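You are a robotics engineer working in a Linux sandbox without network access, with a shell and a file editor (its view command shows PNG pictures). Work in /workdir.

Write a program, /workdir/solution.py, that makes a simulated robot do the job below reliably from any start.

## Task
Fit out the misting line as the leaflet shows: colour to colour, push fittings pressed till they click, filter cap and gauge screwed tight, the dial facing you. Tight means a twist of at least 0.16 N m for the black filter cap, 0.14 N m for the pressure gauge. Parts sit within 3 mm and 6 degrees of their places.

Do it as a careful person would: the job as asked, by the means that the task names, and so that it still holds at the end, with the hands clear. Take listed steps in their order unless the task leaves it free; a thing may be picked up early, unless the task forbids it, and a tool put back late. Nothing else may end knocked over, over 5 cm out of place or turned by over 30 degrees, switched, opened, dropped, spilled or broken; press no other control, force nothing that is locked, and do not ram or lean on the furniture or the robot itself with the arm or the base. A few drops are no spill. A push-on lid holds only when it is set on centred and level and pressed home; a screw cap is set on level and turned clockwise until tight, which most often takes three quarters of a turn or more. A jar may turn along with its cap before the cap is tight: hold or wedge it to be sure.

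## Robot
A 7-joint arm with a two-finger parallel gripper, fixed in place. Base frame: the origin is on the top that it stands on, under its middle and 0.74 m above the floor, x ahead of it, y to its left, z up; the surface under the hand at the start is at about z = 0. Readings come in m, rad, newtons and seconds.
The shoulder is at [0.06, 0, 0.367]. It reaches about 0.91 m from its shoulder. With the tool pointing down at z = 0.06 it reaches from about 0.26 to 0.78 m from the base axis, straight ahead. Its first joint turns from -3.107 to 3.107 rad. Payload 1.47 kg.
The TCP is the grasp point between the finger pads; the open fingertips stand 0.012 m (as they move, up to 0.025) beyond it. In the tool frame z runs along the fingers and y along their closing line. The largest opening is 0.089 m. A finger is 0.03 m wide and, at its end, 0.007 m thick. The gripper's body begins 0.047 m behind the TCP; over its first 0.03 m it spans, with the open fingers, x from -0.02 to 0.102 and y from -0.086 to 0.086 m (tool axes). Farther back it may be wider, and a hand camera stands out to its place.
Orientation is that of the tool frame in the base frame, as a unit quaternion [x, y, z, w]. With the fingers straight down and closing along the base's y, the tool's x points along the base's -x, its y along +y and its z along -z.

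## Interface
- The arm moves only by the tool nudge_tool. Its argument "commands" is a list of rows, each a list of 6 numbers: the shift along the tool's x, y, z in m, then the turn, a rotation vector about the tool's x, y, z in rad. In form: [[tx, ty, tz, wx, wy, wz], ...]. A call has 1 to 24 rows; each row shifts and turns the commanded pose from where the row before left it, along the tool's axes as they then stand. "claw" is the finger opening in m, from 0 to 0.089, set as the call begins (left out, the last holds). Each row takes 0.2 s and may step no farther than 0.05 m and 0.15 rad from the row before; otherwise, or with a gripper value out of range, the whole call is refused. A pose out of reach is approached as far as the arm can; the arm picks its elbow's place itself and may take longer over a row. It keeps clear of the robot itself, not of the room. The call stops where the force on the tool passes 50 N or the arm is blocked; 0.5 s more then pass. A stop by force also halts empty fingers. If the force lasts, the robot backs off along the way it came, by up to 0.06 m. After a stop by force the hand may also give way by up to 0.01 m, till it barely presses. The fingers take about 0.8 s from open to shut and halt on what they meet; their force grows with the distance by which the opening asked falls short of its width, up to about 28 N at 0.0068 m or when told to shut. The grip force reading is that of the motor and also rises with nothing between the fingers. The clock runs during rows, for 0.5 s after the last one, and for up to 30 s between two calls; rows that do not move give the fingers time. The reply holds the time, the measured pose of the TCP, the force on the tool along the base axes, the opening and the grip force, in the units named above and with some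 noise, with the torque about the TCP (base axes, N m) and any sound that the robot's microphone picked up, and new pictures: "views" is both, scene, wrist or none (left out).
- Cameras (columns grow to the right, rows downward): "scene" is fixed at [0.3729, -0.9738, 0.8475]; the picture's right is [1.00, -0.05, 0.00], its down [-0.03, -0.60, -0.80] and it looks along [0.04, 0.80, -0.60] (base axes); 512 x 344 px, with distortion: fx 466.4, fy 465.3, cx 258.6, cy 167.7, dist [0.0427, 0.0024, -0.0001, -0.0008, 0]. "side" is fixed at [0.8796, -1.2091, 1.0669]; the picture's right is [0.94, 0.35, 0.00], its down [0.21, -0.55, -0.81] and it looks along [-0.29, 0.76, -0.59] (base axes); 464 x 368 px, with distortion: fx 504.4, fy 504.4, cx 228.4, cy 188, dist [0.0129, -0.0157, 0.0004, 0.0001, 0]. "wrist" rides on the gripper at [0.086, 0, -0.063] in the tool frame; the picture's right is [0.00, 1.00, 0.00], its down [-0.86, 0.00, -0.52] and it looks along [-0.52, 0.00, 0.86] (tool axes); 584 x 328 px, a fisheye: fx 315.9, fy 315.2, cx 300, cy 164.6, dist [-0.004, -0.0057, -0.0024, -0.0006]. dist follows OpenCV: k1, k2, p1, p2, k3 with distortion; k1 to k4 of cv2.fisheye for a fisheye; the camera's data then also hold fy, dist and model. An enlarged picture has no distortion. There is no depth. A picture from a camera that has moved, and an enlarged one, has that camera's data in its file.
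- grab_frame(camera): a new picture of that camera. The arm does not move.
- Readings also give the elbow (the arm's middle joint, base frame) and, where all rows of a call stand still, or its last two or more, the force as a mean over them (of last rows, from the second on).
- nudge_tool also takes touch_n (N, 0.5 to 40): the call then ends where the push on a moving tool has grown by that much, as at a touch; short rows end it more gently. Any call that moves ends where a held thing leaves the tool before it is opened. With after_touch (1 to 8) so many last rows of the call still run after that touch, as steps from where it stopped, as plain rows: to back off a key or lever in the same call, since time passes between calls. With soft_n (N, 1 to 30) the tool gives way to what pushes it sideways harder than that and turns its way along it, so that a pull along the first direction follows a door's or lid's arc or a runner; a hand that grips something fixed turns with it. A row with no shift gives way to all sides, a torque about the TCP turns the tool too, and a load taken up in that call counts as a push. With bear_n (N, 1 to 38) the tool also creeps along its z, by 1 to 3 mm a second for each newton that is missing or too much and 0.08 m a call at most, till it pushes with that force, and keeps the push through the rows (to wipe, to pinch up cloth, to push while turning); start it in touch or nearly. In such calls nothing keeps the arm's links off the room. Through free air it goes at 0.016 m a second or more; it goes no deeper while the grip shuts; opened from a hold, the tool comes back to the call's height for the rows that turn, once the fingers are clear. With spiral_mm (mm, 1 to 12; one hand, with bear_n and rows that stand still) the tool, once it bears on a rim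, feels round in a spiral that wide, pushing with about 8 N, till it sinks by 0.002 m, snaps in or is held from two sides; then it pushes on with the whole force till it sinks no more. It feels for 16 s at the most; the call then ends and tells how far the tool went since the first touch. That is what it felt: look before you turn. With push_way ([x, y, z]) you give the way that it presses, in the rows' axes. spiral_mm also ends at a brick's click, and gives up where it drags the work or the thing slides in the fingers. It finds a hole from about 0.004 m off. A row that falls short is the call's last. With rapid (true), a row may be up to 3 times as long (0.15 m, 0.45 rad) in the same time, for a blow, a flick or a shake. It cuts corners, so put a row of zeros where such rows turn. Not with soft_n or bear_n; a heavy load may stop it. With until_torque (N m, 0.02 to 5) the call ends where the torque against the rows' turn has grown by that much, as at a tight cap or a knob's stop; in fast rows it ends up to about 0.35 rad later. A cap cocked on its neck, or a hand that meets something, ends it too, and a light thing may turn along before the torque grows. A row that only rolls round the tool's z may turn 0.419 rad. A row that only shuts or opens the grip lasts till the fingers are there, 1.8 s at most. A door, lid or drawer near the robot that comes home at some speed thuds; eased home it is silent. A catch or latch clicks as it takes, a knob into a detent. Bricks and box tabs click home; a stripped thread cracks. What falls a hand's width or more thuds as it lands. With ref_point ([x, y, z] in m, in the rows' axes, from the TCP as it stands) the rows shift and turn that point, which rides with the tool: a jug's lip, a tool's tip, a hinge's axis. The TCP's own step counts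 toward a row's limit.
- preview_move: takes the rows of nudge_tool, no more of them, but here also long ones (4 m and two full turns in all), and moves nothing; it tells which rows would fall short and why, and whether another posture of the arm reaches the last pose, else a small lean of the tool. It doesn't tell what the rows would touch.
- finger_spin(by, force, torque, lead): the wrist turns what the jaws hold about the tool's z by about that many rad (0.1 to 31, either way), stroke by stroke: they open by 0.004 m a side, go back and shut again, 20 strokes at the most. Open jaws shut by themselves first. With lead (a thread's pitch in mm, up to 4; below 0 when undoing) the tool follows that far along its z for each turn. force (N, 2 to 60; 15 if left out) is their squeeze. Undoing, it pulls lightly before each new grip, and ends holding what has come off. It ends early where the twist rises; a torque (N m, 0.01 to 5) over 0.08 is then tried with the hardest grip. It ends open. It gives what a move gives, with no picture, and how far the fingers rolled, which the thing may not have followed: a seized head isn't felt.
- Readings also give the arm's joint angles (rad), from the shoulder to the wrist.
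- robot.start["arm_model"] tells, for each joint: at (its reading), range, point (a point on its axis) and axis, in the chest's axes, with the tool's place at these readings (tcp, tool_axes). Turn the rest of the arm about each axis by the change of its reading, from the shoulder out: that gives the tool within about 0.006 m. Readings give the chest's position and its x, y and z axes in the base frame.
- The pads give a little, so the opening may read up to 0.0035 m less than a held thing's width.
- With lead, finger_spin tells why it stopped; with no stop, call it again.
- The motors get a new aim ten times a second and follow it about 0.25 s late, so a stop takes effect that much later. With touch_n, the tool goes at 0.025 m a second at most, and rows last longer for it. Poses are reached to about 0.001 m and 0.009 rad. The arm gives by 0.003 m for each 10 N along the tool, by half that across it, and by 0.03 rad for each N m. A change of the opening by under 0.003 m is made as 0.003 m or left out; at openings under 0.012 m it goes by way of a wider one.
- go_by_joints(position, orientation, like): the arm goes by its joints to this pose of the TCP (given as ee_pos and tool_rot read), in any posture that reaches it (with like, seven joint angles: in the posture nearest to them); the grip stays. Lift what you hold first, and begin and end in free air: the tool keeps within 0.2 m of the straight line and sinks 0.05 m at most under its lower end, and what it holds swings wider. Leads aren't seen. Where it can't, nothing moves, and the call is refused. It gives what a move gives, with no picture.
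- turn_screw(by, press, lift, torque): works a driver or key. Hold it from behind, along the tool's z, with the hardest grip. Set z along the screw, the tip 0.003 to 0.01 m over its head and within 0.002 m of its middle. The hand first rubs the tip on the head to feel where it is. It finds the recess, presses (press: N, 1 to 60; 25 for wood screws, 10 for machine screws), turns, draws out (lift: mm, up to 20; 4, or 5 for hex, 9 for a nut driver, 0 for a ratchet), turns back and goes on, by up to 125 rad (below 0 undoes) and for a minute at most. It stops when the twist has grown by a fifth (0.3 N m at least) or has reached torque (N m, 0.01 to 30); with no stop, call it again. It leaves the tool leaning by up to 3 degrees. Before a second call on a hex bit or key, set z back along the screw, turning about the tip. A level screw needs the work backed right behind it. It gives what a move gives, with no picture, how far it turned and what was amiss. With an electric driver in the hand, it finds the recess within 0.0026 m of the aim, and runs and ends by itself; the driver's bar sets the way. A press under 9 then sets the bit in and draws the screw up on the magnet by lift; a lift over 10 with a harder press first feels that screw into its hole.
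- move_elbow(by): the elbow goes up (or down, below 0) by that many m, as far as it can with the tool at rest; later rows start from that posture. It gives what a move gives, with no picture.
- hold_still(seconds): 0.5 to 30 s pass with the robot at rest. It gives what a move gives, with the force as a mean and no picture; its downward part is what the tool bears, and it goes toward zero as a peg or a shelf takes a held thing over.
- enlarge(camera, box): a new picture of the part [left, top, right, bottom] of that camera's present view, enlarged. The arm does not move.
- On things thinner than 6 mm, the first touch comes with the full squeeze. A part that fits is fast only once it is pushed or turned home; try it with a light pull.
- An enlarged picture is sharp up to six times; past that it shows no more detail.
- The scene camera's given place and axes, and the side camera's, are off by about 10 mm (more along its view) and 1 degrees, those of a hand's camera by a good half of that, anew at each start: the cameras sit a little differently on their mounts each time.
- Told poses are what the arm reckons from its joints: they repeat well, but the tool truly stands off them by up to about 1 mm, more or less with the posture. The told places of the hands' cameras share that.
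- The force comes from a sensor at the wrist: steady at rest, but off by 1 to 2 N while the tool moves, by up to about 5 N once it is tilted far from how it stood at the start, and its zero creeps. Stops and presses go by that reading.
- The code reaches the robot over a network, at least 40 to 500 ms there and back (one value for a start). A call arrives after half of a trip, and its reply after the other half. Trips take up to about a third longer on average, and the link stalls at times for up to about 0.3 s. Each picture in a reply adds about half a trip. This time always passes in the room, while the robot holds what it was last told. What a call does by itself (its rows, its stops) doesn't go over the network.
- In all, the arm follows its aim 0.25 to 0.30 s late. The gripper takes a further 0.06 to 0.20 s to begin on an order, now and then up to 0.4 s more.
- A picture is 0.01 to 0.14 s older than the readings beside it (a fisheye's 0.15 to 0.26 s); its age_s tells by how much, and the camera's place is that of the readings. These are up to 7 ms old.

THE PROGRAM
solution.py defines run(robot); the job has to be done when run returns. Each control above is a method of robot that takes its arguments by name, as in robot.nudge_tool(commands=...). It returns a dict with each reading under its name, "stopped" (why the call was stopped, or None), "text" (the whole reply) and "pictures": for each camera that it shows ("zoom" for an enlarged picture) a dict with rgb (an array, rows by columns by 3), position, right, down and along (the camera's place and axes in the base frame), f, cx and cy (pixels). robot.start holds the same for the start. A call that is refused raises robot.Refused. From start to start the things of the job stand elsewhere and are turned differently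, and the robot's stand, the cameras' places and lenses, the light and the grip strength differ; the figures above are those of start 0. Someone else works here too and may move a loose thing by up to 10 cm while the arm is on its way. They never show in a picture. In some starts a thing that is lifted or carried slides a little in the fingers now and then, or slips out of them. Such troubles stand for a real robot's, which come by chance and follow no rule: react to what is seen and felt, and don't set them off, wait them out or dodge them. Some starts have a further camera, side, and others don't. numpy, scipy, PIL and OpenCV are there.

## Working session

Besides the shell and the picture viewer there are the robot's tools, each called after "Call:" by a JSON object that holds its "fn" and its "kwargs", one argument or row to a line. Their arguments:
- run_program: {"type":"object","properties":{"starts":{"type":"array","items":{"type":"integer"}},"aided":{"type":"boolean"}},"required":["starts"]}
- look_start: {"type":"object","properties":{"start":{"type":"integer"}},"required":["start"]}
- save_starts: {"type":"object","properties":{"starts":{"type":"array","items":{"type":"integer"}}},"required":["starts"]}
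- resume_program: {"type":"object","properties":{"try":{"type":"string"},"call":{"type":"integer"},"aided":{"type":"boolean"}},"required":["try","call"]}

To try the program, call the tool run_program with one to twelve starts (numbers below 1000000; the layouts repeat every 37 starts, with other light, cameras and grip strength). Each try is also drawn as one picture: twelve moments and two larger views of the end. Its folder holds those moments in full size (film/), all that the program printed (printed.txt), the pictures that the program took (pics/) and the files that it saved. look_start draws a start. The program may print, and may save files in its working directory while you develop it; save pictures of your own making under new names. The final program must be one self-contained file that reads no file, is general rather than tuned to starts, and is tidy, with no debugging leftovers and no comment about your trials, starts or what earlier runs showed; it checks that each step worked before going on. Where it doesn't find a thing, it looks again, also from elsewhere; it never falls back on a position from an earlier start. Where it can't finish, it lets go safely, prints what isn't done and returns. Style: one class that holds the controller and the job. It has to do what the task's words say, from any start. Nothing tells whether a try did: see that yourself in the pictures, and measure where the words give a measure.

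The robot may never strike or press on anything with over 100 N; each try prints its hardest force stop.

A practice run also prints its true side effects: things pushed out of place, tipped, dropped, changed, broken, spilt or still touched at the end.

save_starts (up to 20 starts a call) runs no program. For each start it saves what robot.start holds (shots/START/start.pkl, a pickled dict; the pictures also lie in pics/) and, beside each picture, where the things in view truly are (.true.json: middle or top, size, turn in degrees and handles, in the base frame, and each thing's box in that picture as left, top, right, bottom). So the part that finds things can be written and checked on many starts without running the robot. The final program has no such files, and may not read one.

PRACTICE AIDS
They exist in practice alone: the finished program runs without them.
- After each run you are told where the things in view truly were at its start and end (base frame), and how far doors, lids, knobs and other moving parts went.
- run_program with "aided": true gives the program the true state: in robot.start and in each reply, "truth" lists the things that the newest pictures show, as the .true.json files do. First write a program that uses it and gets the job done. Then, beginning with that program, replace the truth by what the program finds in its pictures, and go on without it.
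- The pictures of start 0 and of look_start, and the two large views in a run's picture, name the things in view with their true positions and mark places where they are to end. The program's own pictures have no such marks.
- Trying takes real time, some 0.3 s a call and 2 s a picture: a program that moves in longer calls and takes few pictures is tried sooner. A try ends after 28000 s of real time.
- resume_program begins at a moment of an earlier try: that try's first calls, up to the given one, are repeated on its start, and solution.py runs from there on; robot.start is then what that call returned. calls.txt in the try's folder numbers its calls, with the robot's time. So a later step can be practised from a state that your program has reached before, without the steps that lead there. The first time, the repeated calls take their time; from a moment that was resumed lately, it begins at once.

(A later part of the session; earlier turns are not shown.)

```bash
cd /workdir; cat > tr.py <<'E'
import json,glob,pickle
def truth(s):
    T={}
    for f in sorted(glob.glob(f'/workdir/shots/{s}/pics/*.true.json')):
        for t in json.load(open(f))['things']:
            T[t['name']]=t
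    return T
def start(s): return pickle.load(open(f'/workdir/shots/{s}/start.pkl','rb'))
E
python3 -c "
from tr import *
names=set()
for s in range(39):
    T=truth(s); names|=set(T)
print(names)
for n in sorted(names):
    print(n)
    for s in range(0,12):
        T=truth(s)
        if n in T:
            t=T[n]; print('  ',s,t['centre'],t['size'],t['yaw'],t['tilt'],{k:v for k,v in t.items() if k not in ('name','centre','size','yaw','tilt','box','foot_top_z')})
"
```

```text
{'filter screen', 'blue check valve', 'green check valve', 'riser holder', 'bung holder', 'pressure gauge', 'green riser', 'misting leaflet', 'yellow riser', 'yellow mist nozzle', 'green mist nozzle', 'white bung', 'blue riser', 'blue mist nozzle', 'potted green houseleek', 'red tap knob', 'black filter cap', 'yellow check valve'}
black filter cap
   0 [0.311, 0.347, 0.016] [0.056, 0.056, 0.032] 86.0 0 {}
   1 [0.228, 0.312, 0.016] [0.056, 0.056, 0.032] -36.0 0 {}
   2 [0.139, -0.161, 0.016] [0.056, 0.056, 0.032] 76.0 0 {}
   3 [0.165, -0.177, 0.016] [0.056, 0.056, 0.032] 97.0 0 {}
   4 [0.349, 0.152, 0.016] [0.056, 0.056, 0.032] 25.0 0 {}
   5 [0.392, 0.006, 0.016] [0.056, 0.056, 0.032] 17.0 0 {}
   6 [0.336, 0.212, 0.016] [0.056, 0.056, 0.032] 114.0 0 {}
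   7 [0.067, 0.269, 0.016] [0.056, 0.056, 0.032] -8.0 0 {}
   8 [0.334, 0.213, 0.016] [0.056, 0.056, 0.032] 57.0 0 {}
   9 [0.121, 0.35, 0.016] [0.056, 0.056, 0.032] 174.0 0 {}
   10 [0.28, 0.304, 0.016] [0.056, 0.056, 0.032] -139.0 0 {}
   11 [0.287, 0.235, 0.016] [0.056, 0.056, 0.032] 28.0 0 {}
blue check valve
   0 [0.429, -0.239, 0.013] [0.026, 0.026, 0.037] 124.0 90 {}
   1 [0.248, -0.035, 0.013] [0.026, 0.026, 0.037] 119.0 90 {}
   2 [0.111, -0.44, 0.013] [0.026, 0.026, 0.037] -16.0 90 {}
   3 [0.565, -0.411, 0.013] [0.026, 0.026, 0.037] -117.0 90 {}
   4 [0.703, -0.15, 0.013] [0.026, 0.026, 0.037] 35.0 90 {}
   5 [0.336, -0.579, 0.013] [0.026, 0.026, 0.037] -5.0 90 {}
   6 [0.554, -0.153, 0.013] [0.026, 0.026, 0.037] 94.0 90 {}
   7 [0.494, 0.212, 0.013] [0.026, 0.026, 0.037] 116.0 90 {}
   8 [0.669, -0.018, 0.013] [0.026, 0.026, 0.037] -8.0 90 {}
   9 [0.426, -0.154, 0.013] [0.026, 0.026, 0.037] 162.0 90 {}
   10 [0.297, -0.191, 0.013] [0.026, 0.026, 0.037] 119.0 90 {}
   11 [0.742, -0.238, 0.013] [0.026, 0.026, 0.037] -144.0 90 {}
blue mist nozzle
   0 [0.591, -0.06, 0.009] [0.018, 0.018, 0.031] -174.0 90 {}
   1 [0.52, 0.05, 0.009] [0.018, 0.018, 0.031] 74.0 90 {}
   2 [0.282, -0.44, 0.009] [0.018, 0.018, 0.031] -147.0 90 {}
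   3 [0.352, -0.443, 0.009] [0.018, 0.018, 0.031] 165.0 90 {}
   4 [0.401, -0.151, 0.009] [0.018, 0.018, 0.031] 116.0 90 {}
   5 [0.211, -0.431, 0.009] [0.018, 0.018, 0.031] -138.0 90 {}
   6 [0.507, -0.192, 0.009] [0.018, 0.018, 0.031] 133.0 90 {}
   7 [0.63, -0.015, 0.009] [0.018, 0.018, 0.031] -47.0 90 {}
   8 [0.686, -0.105, 0.009] [0.018, 0.018, 0.031] 120.0 90 {}
   9 [0.621, -0.03, 0.009] [0.018, 0.018, 0.031] -70.0 90 {}
   10 [0.194, 0.076, 0.009] [0.018, 0.018, 0.031] 48.0 90 {}
   11 [0.576, -0.024, 0.009] [0.018, 0.018, 0.031] -138.0 90 {}
blue riser
   0 [0.443, 0.13, 0.046] [0.018, 0.018, 0.074] -43.0 0 {}
   1 [0.384, 0.2, 0.046] [0.018, 0.018, 0.074] -45.0 0 {}
   2 [0.342, -0.15, 0.046] [0.018, 0.018, 0.074] -94.0 0 {}
   3 [0.384, -0.138, 0.046] [0.018, 0.018, 0.074] -84.0 0 {}
   4 [0.438, 0.064, 0.046] [0.018, 0.018, 0.074] -44.0 0 {}
   5 [0.335, -0.205, 0.046] [0.018, 0.018, 0.074] -83.0 0 {}
   6 [0.495, 0.063, 0.046] [0.018, 0.018, 0.074] -34.0 0 {}
   7 [0.462, 0.124, 0.046] [0.018, 0.018, 0.074] -38.0 0 {}
   8 [0.47, 0.129, 0.046] [0.018, 0.018, 0.074] -47.0 0 {}
   9 [0.361, 0.248, 0.046] [0.018, 0.018, 0.074] -41.0 0 {}
   10 [0.364, 0.184, 0.046] [0.018, 0.018, 0.074] -39.0 0 {}
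   11 [0.419, 0.088, 0.046] [0.018, 0.018, 0.074] -56.0 0 {}
bung holder
   10 [0.069, 0.281, 0.01] [0.044, 0.044, 0.02] -45.0 0 {}
filter screen
   0 [0.322, 0.163, 0.033] [0.03, 0.03, 0.066] -127.0 0 {}
   1 [0.158, 0.383, 0.033] [0.03, 0.03, 0.066] 122.0 0 {}
   2 [0.288, 0.173, 0.033] [0.03, 0.03, 0.066] 47.0 0 {}
   3 [0.43, 0.07, 0.033] [0.03, 0.03, 0.066] -124.0 0 {}
   4 [0.253, -0.126, 0.033] [0.03, 0.03, 0.066] -72.0 0 {}
   5 [0.438, 0.163, 0.033] [0.03, 0.03, 0.066] 164.0 0 {}
   6 [0.251, 0.441, 0.033] [0.03, 0.03, 0.066] 134.0 0 {}
   7 [0.332, 0.22, 0.033] [0.03, 0.03, 0.066] 171.0 0 {}
   8 [0.363, 0.132, 0.033] [0.03, 0.03, 0.066] -165.0 0 {}
   9 [0.237, 0.373, 0.033] [0.03, 0.03, 0.066] 5.0 0 {}
   10 [0.069, 0.414, 0.033] [0.03, 0.03, 0.066] -156.0 0 {}
   11 [0.543, 0.082, 0.033] [0.03, 0.03, 0.066] 152.0 0 {}
green check valve
   0 [0.545, -0.236, 0.013] [0.026, 0.026, 0.037] -113.0 90 {}
   1 [0.308, -0.137, 0.013] [0.026, 0.026, 0.037] -123.0 90 {}
   2 [0.431, -0.257, 0.013] [0.026, 0.026, 0.037] -41.0 90 {}
   3 [0.436, -0.406, 0.013] [0.026, 0.026, 0.037] -114.0 90 {}
   4 [0.611, -0.088, 0.013] [0.026, 0.026, 0.037] -137.0 90 {}
   5 [0.087, -0.446, 0.013] [0.026, 0.026, 0.037] -124.0 90 {}
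   6 [0.319, -0.049, 0.013] [0.026, 0.026, 0.037] 120.0 90 {}
   7 [0.646, 0.043, 0.013] [0.026, 0.026, 0.037] 133.0 90 {}
   8 [0.367, -0.14, 0.013] [0.026, 0.026, 0.037] -41.0 90 {}
   9 [0.398, 0.081, 0.013] [0.026, 0.026, 0.037] -34.0 90 {}
   10 [0.56, -0.194, 0.013] [0.026, 0.026, 0.037] -5.0 90 {}
   11 [0.64, -0.113, 0.013] [0.026, 0.026, 0.037] 169.0 90 {}
green mist nozzle
   0 [0.661, -0.053, 0.009] [0.018, 0.018, 0.031] 119.0 90 {}
   1 [0.507, -0.051, 0.009] [0.018, 0.018, 0.031] -102.0 92 {}
   2 [0.214, -0.428, 0.009] [0.018, 0.018, 0.031] 154.0 90 {}
   3 [0.136, -0.3, 0.009] [0.018, 0.018, 0.031] 133.0 90 {}
   4 [0.455, -0.265, 0.009] [0.018, 0.018, 0.031] -34.0 90 {}
   5 [0.179, -0.608, 0.009] [0.018, 0.018, 0.031] -15.0 90 {}
   6 [0.588, -0.243, 0.009] [0.018, 0.018, 0.031] -14.0 90 {}
   7 [0.319, -0.006, 0.009] [0.018, 0.018, 0.031] 70.0 90 {}
   8 [0.573, -0.047, 0.009] [0.018, 0.018, 0.031] -120.0 90 {}
   9 [0.564, 0.177, 0.009] [0.018, 0.018, 0.031] -44.0 90 {}
   10 [0.554, -0.047, 0.009] [0.018, 0.018, 0.031] 14.0 90 {}
   11 [0.324, -0.133, 0.009] [0.018, 0.018, 0.031] 125.0 90 {}
green riser
   0 [0.407, 0.164, 0.066] [0.018, 0.018, 0.114] -43.0 0 {}
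   1 [0.349, 0.235, 0.066] [0.018, 0.018, 0.114] -45.0 0 {}
   2 [0.346, -0.1, 0.066] [0.018, 0.018, 0.114] -94.0 0 {}
   3 [0.379, -0.089, 0.066] [0.018, 0.018, 0.114] -84.0 0 {}
   4 [0.402, 0.098, 0.066] [0.018, 0.018, 0.114] -44.0 0 {}
   5 [0.329, -0.155, 0.066] [0.018, 0.018, 0.114] -83.0 0 {}
   6 [0.454, 0.091, 0.066] [0.018, 0.018, 0.114] -34.0 0 {}
   7 [0.423, 0.155, 0.066] [0.018, 0.018, 0.114] -38.0 0 {}
   8 [0.436, 0.166, 0.066] [0.018, 0.018, 0.114] -47.0 0 {}
   9 [0.323, 0.281, 0.066] [0.018, 0.018, 0.114] -41.0 0 {}
   10 [0.325, 0.215, 0.066] [0.018, 0.018, 0.114] -39.0 0 {}
   11 [0.391, 0.13, 0.066] [0.018, 0.018, 0.114] -56.0 0 {}
misting leaflet
   0 [0.612, 0.272, 0.133] [0.42, 0.193, 0.265] -45.0 0 {}
   1 [0.582, 0.298, 0.133] [0.42, 0.193, 0.265] -45.0 0 {}
   2 [0.582, -0.15, 0.133] [0.42, 0.193, 0.265] -90.0 0 {}
   3 [0.632, -0.15, 0.133] [0.42, 0.193, 0.265] -90.0 0 {}
   5 [0.582, -0.15, 0.133] [0.42, 0.193, 0.265] -90.0 0 {}
   6 [0.62, 0.198, 0.133] [0.42, 0.193, 0.265] -45.0 0 {}
   10 [0.541, 0.357, 0.133] [0.42, 0.193, 0.265] -45.0 0 {}
potted green houseleek
pressure gauge
   0 [0.331, 0.011, 0.021] [0.044, 0.02, 0.07] -148.0 90 {}
   1 [0.566, 0.022, 0.01] [0.044, 0.02, 0.07] -149.0 91 {}
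   2 [0.143, -0.5, 0.01] [0.044, 0.02, 0.07] -137.0 91 {}
   3 [0.493, -0.198, 0.01] [0.044, 0.02, 0.07] -128.0 91 {}
   4 [0.506, 0.114, 0.01] [0.044, 0.02, 0.07] 54.0 91 {}
   5 [0.455, -0.197, 0.01] [0.044, 0.02, 0.07] -141.0 91 {}
   6 [0.453, 0.155, 0.01] [0.044, 0.02, 0.07] 51.0 91 {}
   7 [0.231, 0.089, 0.017] [0.044, 0.02, 0.07] -54.0 105 {}
   8 [0.315, 0.019, 0.021] [0.044, 0.02, 0.07] 101.0 90 {}
   9 [0.287, 0.195, 0.014] [0.044, 0.02, 0.07] 14.0 78 {}
   10 [0.432, 0.243, 0.01] [0.044, 0.02, 0.07] 57.0 91 {}
   11 [0.551, -0.158, 0.021] [0.044, 0.02, 0.07] -112.0 90 {}
red tap knob
   0 [0.452, 0.231, 0.013] [0.036, 0.036, 0.025] -164.0 0 {}
   1 [0.301, 0.418, 0.013] [0.036, 0.036, 0.025] 114.0 0 {}
   2 [0.422, 0.06, 0.013] [0.036, 0.036, 0.025] -6.0 0 {}
   3 [0.399, 0.005, 0.013] [0.036, 0.036, 0.025] 8.0 0 {}
   4 [0.214, 0.223, 0.013] [0.036, 0.036, 0.025] 90.0 0 {}
   5 [0.333, 0.178, 0.013] [0.036, 0.036, 0.025] -125.0 0 {}
   6 [0.178, 0.272, 0.013] [0.036, 0.036, 0.025] 172.0 0 {}
   7 [0.39, 0.275, 0.013] [0.036, 0.036, 0.025] -59.0 0 {}
   8 [0.137, 0.299, 0.013] [0.036, 0.036, 0.025] -147.0 0 {}
   9 [0.229, 0.053, 0.013] [0.036, 0.036, 0.025] 110.0 0 {}
   10 [0.252, 0.411, 0.013] [0.036, 0.036, 0.025] 172.0 0 {}
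   11 [0.259, 0.332, 0.013] [0.036, 0.036, 0.025] 3.0 0 {}
riser holder
   0 [0.473, 0.103, 0.011] [0.22, 0.056, 0.022] -43.0 0 {}
   1 [0.412, 0.172, 0.011] [0.22, 0.056, 0.022] -45.0 0 {}
   2 [0.339, -0.19, 0.011] [0.22, 0.056, 0.022] -94.0 0 {}
   3 [0.388, -0.178, 0.011] [0.22, 0.056, 0.022] -84.0 0 {}
   5 [0.339, -0.245, 0.011] [0.22, 0.056, 0.022] -84.0 0 {}
   6 [0.528, 0.04, 0.011] [0.22, 0.056, 0.022] -34.0 0 {}
   7 [0.493, 0.099, 0.011] [0.22, 0.056, 0.022] -38.0 0 {}
   8 [0.497, 0.1, 0.011] [0.22, 0.056, 0.022] -47.0 0 {}
   11 [0.442, 0.055, 0.011] [0.22, 0.056, 0.022] -56.0 0 {}
white bung
   0 [0.333, 0.232, 0.013] [0.022, 0.022, 0.026] 130.0 0 {}
   1 [0.195, 0.107, 0.013] [0.022, 0.022, 0.026] -63.0 0 {}
   2 [0.325, 0.064, 0.013] [0.022, 0.022, 0.026] -180.0 0 {}
   3 [0.495, -0.028, 0.013] [0.022, 0.022, 0.026] 35.0 0 {}
   4 [0.304, 0.28, 0.013] [0.022, 0.022, 0.026] -140.0 0 {}
   5 [0.136, -0.177, 0.013] [0.022, 0.022, 0.026] -72.0 0 {}
   6 [0.408, 0.348, 0.013] [0.022, 0.022, 0.026] -109.0 0 {}
   7 [0.344, 0.406, 0.013] [0.022, 0.022, 0.026] 107.0 0 {}
   8 [0.352, 0.355, 0.013] [0.022, 0.022, 0.026] -111.0 0 {}
   9 [0.178, 0.301, 0.013] [0.022, 0.022, 0.026] 52.0 0 {}
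   10 [0.142, 0.438, 0.013] [0.022, 0.022, 0.026] 167.0 0 {}
   11 [0.122, 0.246, 0.013] [0.022, 0.022, 0.026] -76.0 0 {}
yellow check valve
   0 [0.625, -0.143, 0.013] [0.026, 0.026, 0.037] -10.0 90 {}
   1 [0.528, 0.154, 0.013] [0.026, 0.026, 0.037] -164.0 90 {}
   2 [0.434, -0.524, 0.013] [0.026, 0.026, 0.037] 16.0 90 {}
   3 [0.469, -0.469, 0.013] [0.026, 0.026, 0.037] -169.0 90 {}
   4 [0.577, 0.035, 0.013] [0.026, 0.026, 0.037] 157.0 90 {}
   5 [0.352, -0.083, 0.013] [0.026, 0.026, 0.037] 77.0 90 {}
   6 [0.675, -0.145, 0.013] [0.026, 0.026, 0.037] 64.0 90 {}
   7 [0.616, -0.238, 0.013] [0.026, 0.026, 0.037] 137.0 90 {}
   8 [0.575, -0.181, 0.013] [0.026, 0.026, 0.037] 25.0 90 {}
   9 [0.512, 0.008, 0.013] [0.026, 0.026, 0.037] 131.0 90 {}
   10 [0.6, -0.153, 0.013] [0.026, 0.026, 0.037] 131.0 90 {}
   11 [0.497, -0.302, 0.013] [0.026, 0.026, 0.037] -120.0 90 {}
yellow mist nozzle
   0 [0.71, 0.003, 0.009] [0.018, 0.018, 0.031] 9.0 90 {}
   1 [0.414, 0.071, 0.009] [0.018, 0.018, 0.031] -100.0 90 {}
   2 [0.337, -0.348, 0.009] [0.018, 0.018, 0.031] 108.0 90 {}
   3 [0.187, -0.445, 0.009] [0.018, 0.018, 0.031] -124.0 90 {}
   4 [0.663, -0.38, 0.009] [0.018, 0.018, 0.031] -32.0 90 {}
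   5 [0.305, -0.518, 0.009] [0.018, 0.018, 0.031] -170.0 90 {}
   6 [0.403, -0.149, 0.009] [0.018, 0.018, 0.031] 50.0 90 {}
   7 [0.38, -0.132, 0.009] [0.018, 0.018, 0.031] -54.0 90 {}
   8 [0.426, -0.198, 0.009] [0.018, 0.018, 0.031] 164.0 90 {}
   9 [0.567, 0.028, 0.009] [0.018, 0.018, 0.031] 126.0 90 {}
   10 [0.573, 0.012, 0.009] [0.018, 0.018, 0.031] -22.0 90 {}
   11 [0.628, -0.195, 0.009] [0.018, 0.018, 0.031] -168.0 90 {}
yellow riser
   0 [0.48, 0.096, 0.056] [0.018, 0.018, 0.094] -43.0 0 {}
   1 [0.419, 0.165, 0.056] [0.018, 0.018, 0.094] -45.0 0 {}
   2 [0.339, -0.2, 0.056] [0.018, 0.018, 0.094] -94.0 0 {}
   3 [0.389, -0.188, 0.056] [0.018, 0.018, 0.094] -84.0 0 {}
   4 [0.474, 0.029, 0.056] [0.018, 0.018, 0.094] -44.0 0 {}
   5 [0.34, -0.255, 0.056] [0.018, 0.018, 0.094] -83.0 0 {}
   6 [0.536, 0.035, 0.056] [0.018, 0.018, 0.094] -34.0 0 {}
   7 [0.501, 0.093, 0.056] [0.018, 0.018, 0.094] -38.0 0 {}
   8 [0.504, 0.093, 0.056] [0.018, 0.018, 0.094] -47.0 0 {}
   9 [0.399, 0.216, 0.056] [0.018, 0.018, 0.094] -41.0 0 {}
   10 [0.403, 0.153, 0.056] [0.018, 0.018, 0.094] -39.0 0 {}
   11 [0.447, 0.047, 0.056] [0.018, 0.018, 0.094] -56.0 0 {}
```

Call:
{"fn": "look_start", "kwargs": {
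  "start": 10
}}

```text
clock: 0.0
ee_pos: [0.2082, 0.3619, 0.3443]
tool_rot: [0.0, 1.0, 0.0, 0.0]
wrist_force: [0.0, 0.0, 0.0]
ft_torque: [0.0, 0.0, 0.0]
opening: 0.0888
gripper_force: 0.1
joint angles: [1.044, -0.276, 0.126, 2.274, 0.038, 1.141, -1.991]
elbow: [0.039, -0.0218, 0.663]
chest position: [0.0, 0.0, 0.367]
chest axes: [[1.0, 0.0, 0.0], [0.0, 1.0, 0.0], [0.0, 0.0, 1.0]]
pictures: runs/004_start10/pics/000_scene.png, runs/004_start10/pics/000_wrist.png, runs/004_start10/pics/000_side.png
```

```bash
cd /workdir; cat > solution.py <<'E'
import numpy as np, cv2, pickle
def run(robot):
    def save(n,p):
        cv2.imwrite(n+'.png', p['rgb'][:,:,::-1])
    print(robot.start.keys())
    # leaflet
    for i,box in enumerate([[254,50,403,190],[270,55,340,120],[330,65,403,130],[254,95,330,160],[310,110,390,190],[180,140,330,250],[180,140,260,200],[250,180,330,250],[160,145,195,175]]):
        r=robot.enlarge(camera='scene',box=box)
        p=r['pictures']['zoom']; print(p['rgb'].shape, {k:v for k,v in p.items() if k!='rgb'}, r['clock'])
    print(r['text'])
    for i,box in enumerate([[250,70,584,328],[340,70,490,170],[255,160,380,260],[400,130,560,240],[360,160,460,260],[270,220,400,328],[120,0,290,180]]):
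        r=robot.enlarge(camera='wrist',box=box)
        p=r['pictures']['zoom']; print(p['rgb'].shape, {k:v for k,v in p.items() if k!='rgb'}, r['clock'])
    print(r.get('truth'))
    r=robot.nudge_tool(commands=[[0,0,0.0,0,0,0]],views='both')
    print(r['text']); print(r.keys())
    r=robot.preview_move(commands=[[0,0,0.3,0,0,0],[0,0,0,0,1.57,0]])
    print(r['text']); print(r.keys())
E
```

```text
(no output)
```

Call:
{"fn": "run_program", "kwargs": {
  "starts": [0],
  "aided": true
}}

```text
start 0: the program crashed; ended at 0 s after 1 calls; force stops 0; side effects: none; picture: runs/005_start0/film.png
truly, at the start (base frame, m): filter screen middle [0.322, 0.163, 0.033], turned -127.0 degrees; black filter cap middle [0.311, 0.347, 0.016], turned 86.0 degrees; pressure gauge middle [0.331, 0.011, 0.021], turned -148.0 degrees; red tap knob middle [0.452, 0.231, 0.013], turned -164.0 degrees; white bung middle [0.333, 0.232, 0.013], turned 130.0 degrees; blue riser middle [0.443, 0.13, 0.046], turned -43.0 degrees; yellow riser middle [0.48, 0.096, 0.056], turned -43.0 degrees; green riser middle [0.407, 0.164, 0.066], turned -43.0 degrees; blue check valve middle [0.429, -0.239, 0.013], turned 124.0 degrees; yellow check valve middle [0.625, -0.143, 0.013], turned -10.0 degrees; green check valve middle [0.545, -0.236, 0.013], turned -113.0 degrees; blue mist nozzle middle [0.591, -0.06, 0.009], turned -174.0 degrees; yellow mist nozzle middle [0.71, 0.003, 0.009], turned 9.0 degrees; green mist nozzle middle [0.661, -0.053, 0.009], turned 119.0 degrees; riser holder middle [0.473, 0.103, 0.011], turned -43.0 degrees; misting leaflet middle [0.612, 0.272, 0.133], turned -45.0 degrees
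truly, at the end (base frame, m): filter screen middle [0.322, 0.163, 0.033], turned -127.0 degrees; black filter cap middle [0.311, 0.347, 0.016], turned 86.0 degrees; pressure gauge middle [0.331, 0.011, 0.021], turned -148.0 degrees; red tap knob middle [0.452, 0.231, 0.013], turned -164.0 degrees; white bung middle [0.333, 0.232, 0.013], turned 130.0 degrees; blue riser middle [0.443, 0.13, 0.046], turned -43.0 degrees; yellow riser middle [0.48, 0.096, 0.056], turned -43.0 degrees; green riser middle [0.407, 0.164, 0.066], turned -43.0 degrees; blue check valve middle [0.429, -0.239, 0.013], turned 124.0 degrees; yellow check valve middle [0.625, -0.143, 0.013], turned -10.0 degrees; green check valve middle [0.545, -0.236, 0.013], turned -113.0 degrees; blue mist nozzle middle [0.591, -0.06, 0.009], turned -174.0 degrees; yellow mist nozzle middle [0.71, 0.003, 0.009], turned 9.0 degrees; green mist nozzle middle [0.661, -0.053, 0.009], turned 119.0 degrees; riser holder middle [0.473, 0.103, 0.011], turned -43.0 degrees; misting leaflet middle [0.612, 0.272, 0.133], turned -45.0 degrees
dict_keys(['stopped', 'text', 'clock', 'ee_pos', 'tool_rot', 'wrist_force', 'ft_torque', 'opening', 'gripper_force', 'joint angles', 'elbow', 'chest position', 'chest axes', 'truth', 'pictures', 'arm_model'])
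Traceback (most recent call last):
  File "solution.py", line 9, in run
    p=r['pictures']['zoom']; print(p['rgb'].shape, {k:v for k,v in p.items() if k!='rgb'}, r['clock'])
                                                                                           ~^^^^^^^^^
KeyError: 'clock'
```

View /workdir/runs/004_start10/pics/000_wrist.png

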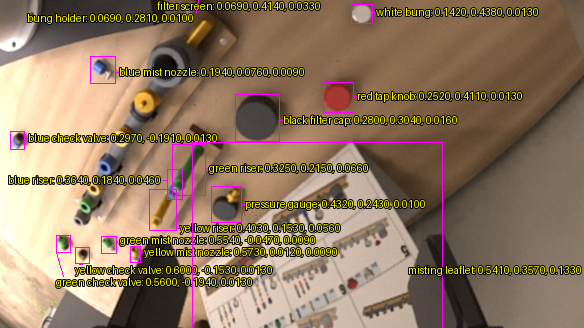

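```bash
cd /workdir; sed -i "s/, r\['clock'\])/, list(r))/" solution.py
```

```text
(no output)
```

Call:
{"fn": "run_program", "kwargs": {
  "starts": [0],
  "aided": true
}}

```text
start 0: the program ran to its end; ended at 4 s after 18 calls; force stops 0; side effects: none; picture: runs/006_start0/film.png
truly, at the start (base frame, m): filter screen middle [0.322, 0.163, 0.033], turned -127.0 degrees; black filter cap middle [0.311, 0.347, 0.016], turned 86.0 degrees; pressure gauge middle [0.331, 0.011, 0.021], turned -148.0 degrees; red tap knob middle [0.452, 0.231, 0.013], turned -164.0 degrees; white bung middle [0.333, 0.232, 0.013], turned 130.0 degrees; blue riser middle [0.443, 0.13, 0.046], turned -43.0 degrees; yellow riser middle [0.48, 0.096, 0.056], turned -43.0 degrees; green riser middle [0.407, 0.164, 0.066], turned -43.0 degrees; blue check valve middle [0.429, -0.239, 0.013], turned 124.0 degrees; yellow check valve middle [0.625, -0.143, 0.013], turned -10.0 degrees; green check valve middle [0.545, -0.236, 0.013], turned -113.0 degrees; blue mist nozzle middle [0.591, -0.06, 0.009], turned -174.0 degrees; yellow mist nozzle middle [0.71, 0.003, 0.009], turned 9.0 degrees; green mist nozzle middle [0.661, -0.053, 0.009], turned 119.0 degrees; riser holder middle [0.473, 0.103, 0.011], turned -43.0 degrees; misting leaflet middle [0.612, 0.272, 0.133], turned -45.0 degrees
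truly, at the end (base frame, m): filter screen middle [0.322, 0.163, 0.033], turned -127.0 degrees; black filter cap middle [0.311, 0.347, 0.016], turned 86.0 degrees; pressure gauge middle [0.331, 0.011, 0.021], turned -148.0 degrees; red tap knob middle [0.452, 0.231, 0.013], turned -164.0 degrees; white bung middle [0.333, 0.232, 0.013], turned 130.0 degrees; blue riser middle [0.443, 0.13, 0.046], turned -43.0 degrees; yellow riser middle [0.48, 0.096, 0.056], turned -43.0 degrees; green riser middle [0.407, 0.164, 0.066], turned -43.0 degrees; blue check valve middle [0.429, -0.239, 0.013], turned 124.0 degrees; yellow check valve middle [0.625, -0.143, 0.013], turned -10.0 degrees; green check valve middle [0.545, -0.236, 0.013], turned -113.0 degrees; blue mist nozzle middle [0.591, -0.06, 0.009], turned -174.0 degrees; yellow mist nozzle middle [0.71, 0.003, 0.009], turned 9.0 degrees; green mist nozzle middle [0.661, -0.053, 0.009], turned 119.0 degrees; riser holder middle [0.473, 0.103, 0.011], turned -43.0 degrees; misting leaflet middle [0.612, 0.272, 0.133], turned -45.0 degrees
2, 0.026], 'yaw': 130.0, 'tilt': 0, 'foot_top_z': [0.0, 0.026]}, {'name': 'blue riser', 'centre': [0.443, 0.13, 0.046], 'size': [0.018, 0.018, 0.074], 'yaw': -43.0, 'tilt': 0, 'foot_top_z': [0.009, 0.083]}, {'name': 'yellow riser', 'centre': [0.48, 0.096, 0.056], 'size': [0.018, 0.018, 0.094], 'yaw': -43.0, 'tilt': 0, 'foot_top_z': [0.009, 0.103]}, {'name': 'green riser', 'centre': [0.407, 0.164, 0.066], 'size': [0.018, 0.018, 0.114], 'yaw': -43.0, 'tilt': 0, 'foot_top_z': [0.009, 0.123]}, {'name': 'blue check valve', 'centre': [0.429, -0.239, 0.013], 'size': [0.026, 0.026, 0.037], 'yaw': 124.0, 'tilt': 90, 'foot_top_z': [0.0, 0.026]}, {'name': 'yellow check valve', 'centre': [0.625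, -0.143, 0.013], 'size': [0.026, 0.026, 0.037], 'yaw': -10.0, 'tilt': 90, 'foot_top_z': [0.0, 0.026]}, {'name': 'green check valve', 'centre': [0.545, -0.236, 0.013], 'size': [0.026, 0.026, 0.037], 'yaw': -113.0, 'tilt': 90, 'foot_top_z': [0.0, 0.026]}, {'name': 'blue mist nozzle', 'centre': [0.591, -0.06, 0.009], 'size': [0.018, 0.018, 0.031], 'yaw': -174.0, 'tilt': 90, 'foot_top_z': [0.0, 0.018]}, {'name': 'yellow mist nozzle', 'centre': [0.71, 0.003, 0.009], 'size': [0.018, 0.018, 0.031], 'yaw': 9.0, 'tilt': 90, 'foot_top_z': [0.0, 0.018]}, {'name': 'green mist nozzle', 'centre': [0.661, -0.053, 0.009], 'size': [0.018, 0.018, 0.031], 'yaw': 119.0, 'tilt': 90, 'foot_top_z': [0.0, 0.018]}, {'name': 'riser holder', 'centre': [0.473, 0.103, 0.011], 'size': [0.22, 0.056, 0.022], 'yaw': -43.0, 'tilt': 0, 'foot_top_z': [0.0, 0.022]}, {'name': 'misting leaflet', 'centre': [0.612, 0.272, 0.133], 'size': [0.42, 0.193, 0.265], 'yaw': -45.0, 'tilt': 0, 'foot_top_z': [0.0, 0.265]}]
clock: 3.3
ee_pos: [0.3825, 0.1328, 0.3771]
tool_rot: [0.0, 1.0, 0.0, 0.0]
wrist_force: [-0.1, -0.1, 0.0]
mean force: [-0.02, -0.04, -0.01]
ft_torque: [0.01, 0.0, 0.0]
opening: 0.0889
gripper_force: 0.0
joint angles: [1.222, -0.585, -0.667, 2.304, -0.358, 1.333, -2.412]
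elbow: [0.0469, -0.131, 0.634]
joints allow a turn about the tool's z of: [5.934, -1.571]
chest position: [-0.0001, 0.0001, 0.3671]
chest axes: [[1.0, 0.0, 0.0], [0.0, 1.0, 0.0], [0.0, 0.0, 1.0]]
dict_keys(['stopped', 'text', 'clock', 'ee_pos', 'tool_rot', 'wrist_force', 'mean force', 'ft_torque', 'opening', 'gripper_force', 'joint angles', 'elbow', "joints allow a turn about the tool's z of", 'chest position', 'chest axes', 'truth', 'pictures'])
every row is in reach
dict_keys(['stopped', 'text', 'every row is in reach', 'truth', 'pictures'])
```

```bash
cd /workdir; ls runs/006_start0 runs/006_start0/pics; head -c 2500 runs/006_start0/printed.txt; cat runs/006_start0/calls.txt | head -30
```

```text
runs/006_start0:
calls.txt
film
film.png
pics
printed.txt
solution.py

runs/006_start0/pics:
000_scene.json
000_scene.png
000_side.json
000_side.png
000_wrist.json
000_wrist.png
001_zoom.json
001_zoom.png
002_zoom.json
002_zoom.png
003_zoom.json
003_zoom.png
004_zoom.json
004_zoom.png
005_zoom.json
005_zoom.png
006_zoom.json
006_zoom.png
007_zoom.json
007_zoom.png
008_zoom.json
008_zoom.png
009_zoom.json
009_zoom.png
010_zoom.json
010_zoom.png
011_zoom.json
011_zoom.png
012_zoom.json
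012_zoom.png
013_zoom.json
013_zoom.png
014_zoom.json
014_zoom.png
015_zoom.json
015_zoom.png
016_zoom.json
016_zoom.png
017_scene.json
017_scene.png
017_wrist.json
017_wrist.png
dict_keys(['stopped', 'text', 'clock', 'ee_pos', 'tool_rot', 'wrist_force', 'ft_torque', 'opening', 'gripper_force', 'joint angles', 'elbow', 'chest position', 'chest axes', 'truth', 'pictures', 'arm_model'])
(346, 512, 3) {'position': array([ 0.3729, -0.9738,  0.8475]), 'right': array([ 0.9989, -0.0469,  0.    ]), 'down': array([-0.0281, -0.5981, -0.8009]), 'along': array([ 0.0375,  0.8001, -0.5987]), 'f': 1151.9, 'cx': 83.8, 'cy': 290.4, 'age_s': 0.079} ['stopped', 'text', '2.47 times; it has an f, cx and cy of its own', 'truth', 'pictures']
(346, 512, 3) {'position': array([ 0.3729, -0.9738,  0.8475]), 'right': array([ 0.9989, -0.0469,  0.    ]), 'down': array([-0.0281, -0.5981, -0.8009]), 'along': array([ 0.0375,  0.8001, -0.5987]), 'f': 2480.6, 'cx': 9.4, 'cy': 599.3, 'age_s': 0.04} ['stopped', 'text', '5.32 times; it has an f, cx and cy of its own', 'truth', 'pictures']
(346, 512, 3) {'position': array([ 0.3729, -0.9738,  0.8475]), 'right': array([ 0.9989, -0.0469,  0.    ]), 'down': array([-0.0281, -0.5981, -0.8009]), 'along': array([ 0.0375,  0.8001, -0.5987]), 'f': 2477.5, 'cx': -315.2, 'cy': 545.2, 'age_s': 0.047} ['stopped', 'text', '5.31 times; it has an f, cx and cy of its own', 'truth', 'pictures']
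(346, 512, 3) {'position': array([ 0.3729, -0.9738,  0.8475]), 'right': array([ 0.9989, -0.0469,  0.    ]), 'down': array([-0.0281, -0.5981, -0.8009]), 'along': array([ 0.0375,  0.8001, -0.5987]), 'f': 2474.4, 'cx': 78.8, 'cy': 386.3, 'age_s': 0.064} ['stopped', 'text', '5.31 times; it has an f, cx and cy of its own', 'truth', 'pictures']
(346, 512, 3) {'position': array([ 0.3729, -0.9738,  0.8475]), 'right': array([ 0.9989, -0.0469,  0.    ]), 'down': array([-0.0281, -0.5981, -0.8009]), 'along': array([ 0.0375,  0.8001, -0.5987]), 'f': 2012.3, 'cx': -137.5, 'cy': 249.3, 'age_s': 0.082} ['stopped', 'text', '4.31 times; it has an f, cx and cy of its own', 'truth', 'pictures']
(346, 512, 3) {'position': array([ 0.3729, -0.9738,  0.8475]), 'right': array([ 0.9989, -0.0469,  0.    ]), 'down': array([-0.0281, -0.5981, -0.8009]), 'along': array([ 0.0375,  0.8001, -0.5987]), 'f': 1463.0, 'cx': 267.0, 'cy': 87.1, 'age_s': 0.099} ['stopped', 'text', '3.14 times; it has an f, cx and cy of its own', 'truth', 'pictures']
(346, 512, 3) {'position': array([ 0.3729, -0.9738,  0.8475]), 'right': array([ 0.9989, -0.0469,  0.    ]), 'down': array([-0.0281, -0.5981, -0.8009]), 'along': array([ 0.0375,  0.8001, -0.5987]), 'f': 2679.4, 'cx': 477.3, 'cy': 159.6, 'age_s'1 0.1 s enlarge
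2 0.2 s enlarge
3 0.4 s enlarge
4 0.5 s enlarge
5 0.7 s enlarge
6 0.8 s enlarge
7 1.0 s enlarge
8 1.1 s enlarge
9 1.3 s enlarge
10 1.4 s enlarge
11 1.6 s enlarge
12 1.7 s enlarge
13 1.9 s enlarge
14 2.0 s enlarge
15 2.2 s enlarge
16 2.4 s enlarge
17 3.3 s nudge_tool
18 3.5 s preview_move
```

```bash
cd /workdir; cat > mont.py <<'E'
import sys,cv2,numpy as np
def mont(files,out,cols=3,w=None,rot=False,scale=1.0,label=True):
    ims=[]
    for f in files:
        im=cv2.imread(f) if isinstance(f,str) else f.copy()
        if rot: im=np.ascontiguousarray(im[::-1,::-1])
        if scale!=1: im=cv2.resize(im,None,fx=scale,fy=scale,interpolation=cv2.INTER_CUBIC if scale>1 else cv2.INTER_AREA)
        if label and isinstance(f,str): cv2.putText(im,f.split('/')[-1][:-4],(3,14),cv2.FONT_HERSHEY_SIMPLEX,0.5,(255,0,255),1)
        ims.append(im)
    H=max(i.shape[0] for i in ims);W=max(i.shape[1] for i in ims)
    rows=(len(ims)+cols-1)//cols
    o=np.zeros((rows*H,cols*W,3),np.uint8)
    for k,i in enumerate(ims):
        r,c=divmod(k,cols); o[r*H:r*H+i.shape[0],c*W:c*W+i.shape[1]]=i
    cv2.imwrite(out,o)
if __name__=='__main__':
    import argparse
    a=argparse.ArgumentParser();a.add_argument('files',nargs='+');a.add_argument('-o',default='/workdir/v/m.png');a.add_argument('-c',type=int,default=3);a.add_argument('-r',action='store_true');a.add_argument('-s',type=float,default=1)
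    a=a.parse_args(); mont(a.files,a.o,a.c,rot=a.r,scale=a.s)
E
python3 mont.py runs/006_start0/pics/00[1-9]_zoom.png -o v/a.png; python3 mont.py runs/006_start0/pics/01[0-6]_zoom.png -r -o v/b.png; cat runs/006_start0/pics/01[0-6]_zoom.json
```

```text
{"position": [0.2973, 0.1326, 0.4401], "right": [-0.0008, 1.0, -0.0006], "down": [0.8556, 0.001, 0.5176], "along": [0.5176, -0.0001, -0.8556], "f": 343.3, "cx": 60.2, "cy": 218.1, "age_s": 0.168}{"position": [0.2973, 0.1326, 0.4401], "right": [-0.0008, 1.0, -0.0006], "down": [0.8556, 0.001, 0.5177], "along": [0.5177, -0.0001, -0.8556], "f": 993.3, "cx": -126.7, "cy": 459.3, "age_s": 0.186}{"position": [0.2973, 0.1326, 0.4401], "right": [-0.0008, 1.0, -0.0006], "down": [0.8555, 0.0009, 0.5177], "along": [0.5177, -0.0001, -0.8555], "f": 1405.6, "cx": 207.7, "cy": 77.7, "age_s": 0.18}{"position": [0.2973, 0.1326, 0.4401], "right": [-0.0008, 1.0, -0.0006], "down": [0.8556, 0.0009, 0.5176], "along": [0.5176, -0.0001, -0.8556], "f": 734.7, "cx": -241.5, "cy": 225.5, "age_s": 0.164}{"position": [0.2973, 0.1326, 0.4401], "right": [-0.0008, 1.0, -0.0006], "down": [0.8555, 0.001, 0.5177], "along": [0.5177, -0.0001, -0.8555], "f": 1519.9, "cx": -292.2, "cy": 42.3, "age_s": 0.181}{"position": [0.2973, 0.1326, 0.4401], "right": [-0.0008, 1.0, -0.0006], "down": [0.8556, 0.0009, 0.5177], "along": [0.5177, -0.0001, -0.8556], "f": 1247.3, "cx": 130.8, "cy": -190.5, "age_s": 0.175}{"position": [0.2973, 0.1326, 0.4401], "right": [-0.0008, 1.0, -0.0006], "down": [0.8556, 0.0009, 0.5176], "along": [0.5176, -0.0001, -0.8556], "f": 812.4, "cx": 599.1, "cy": 539.2, "age_s": 0.159}
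```

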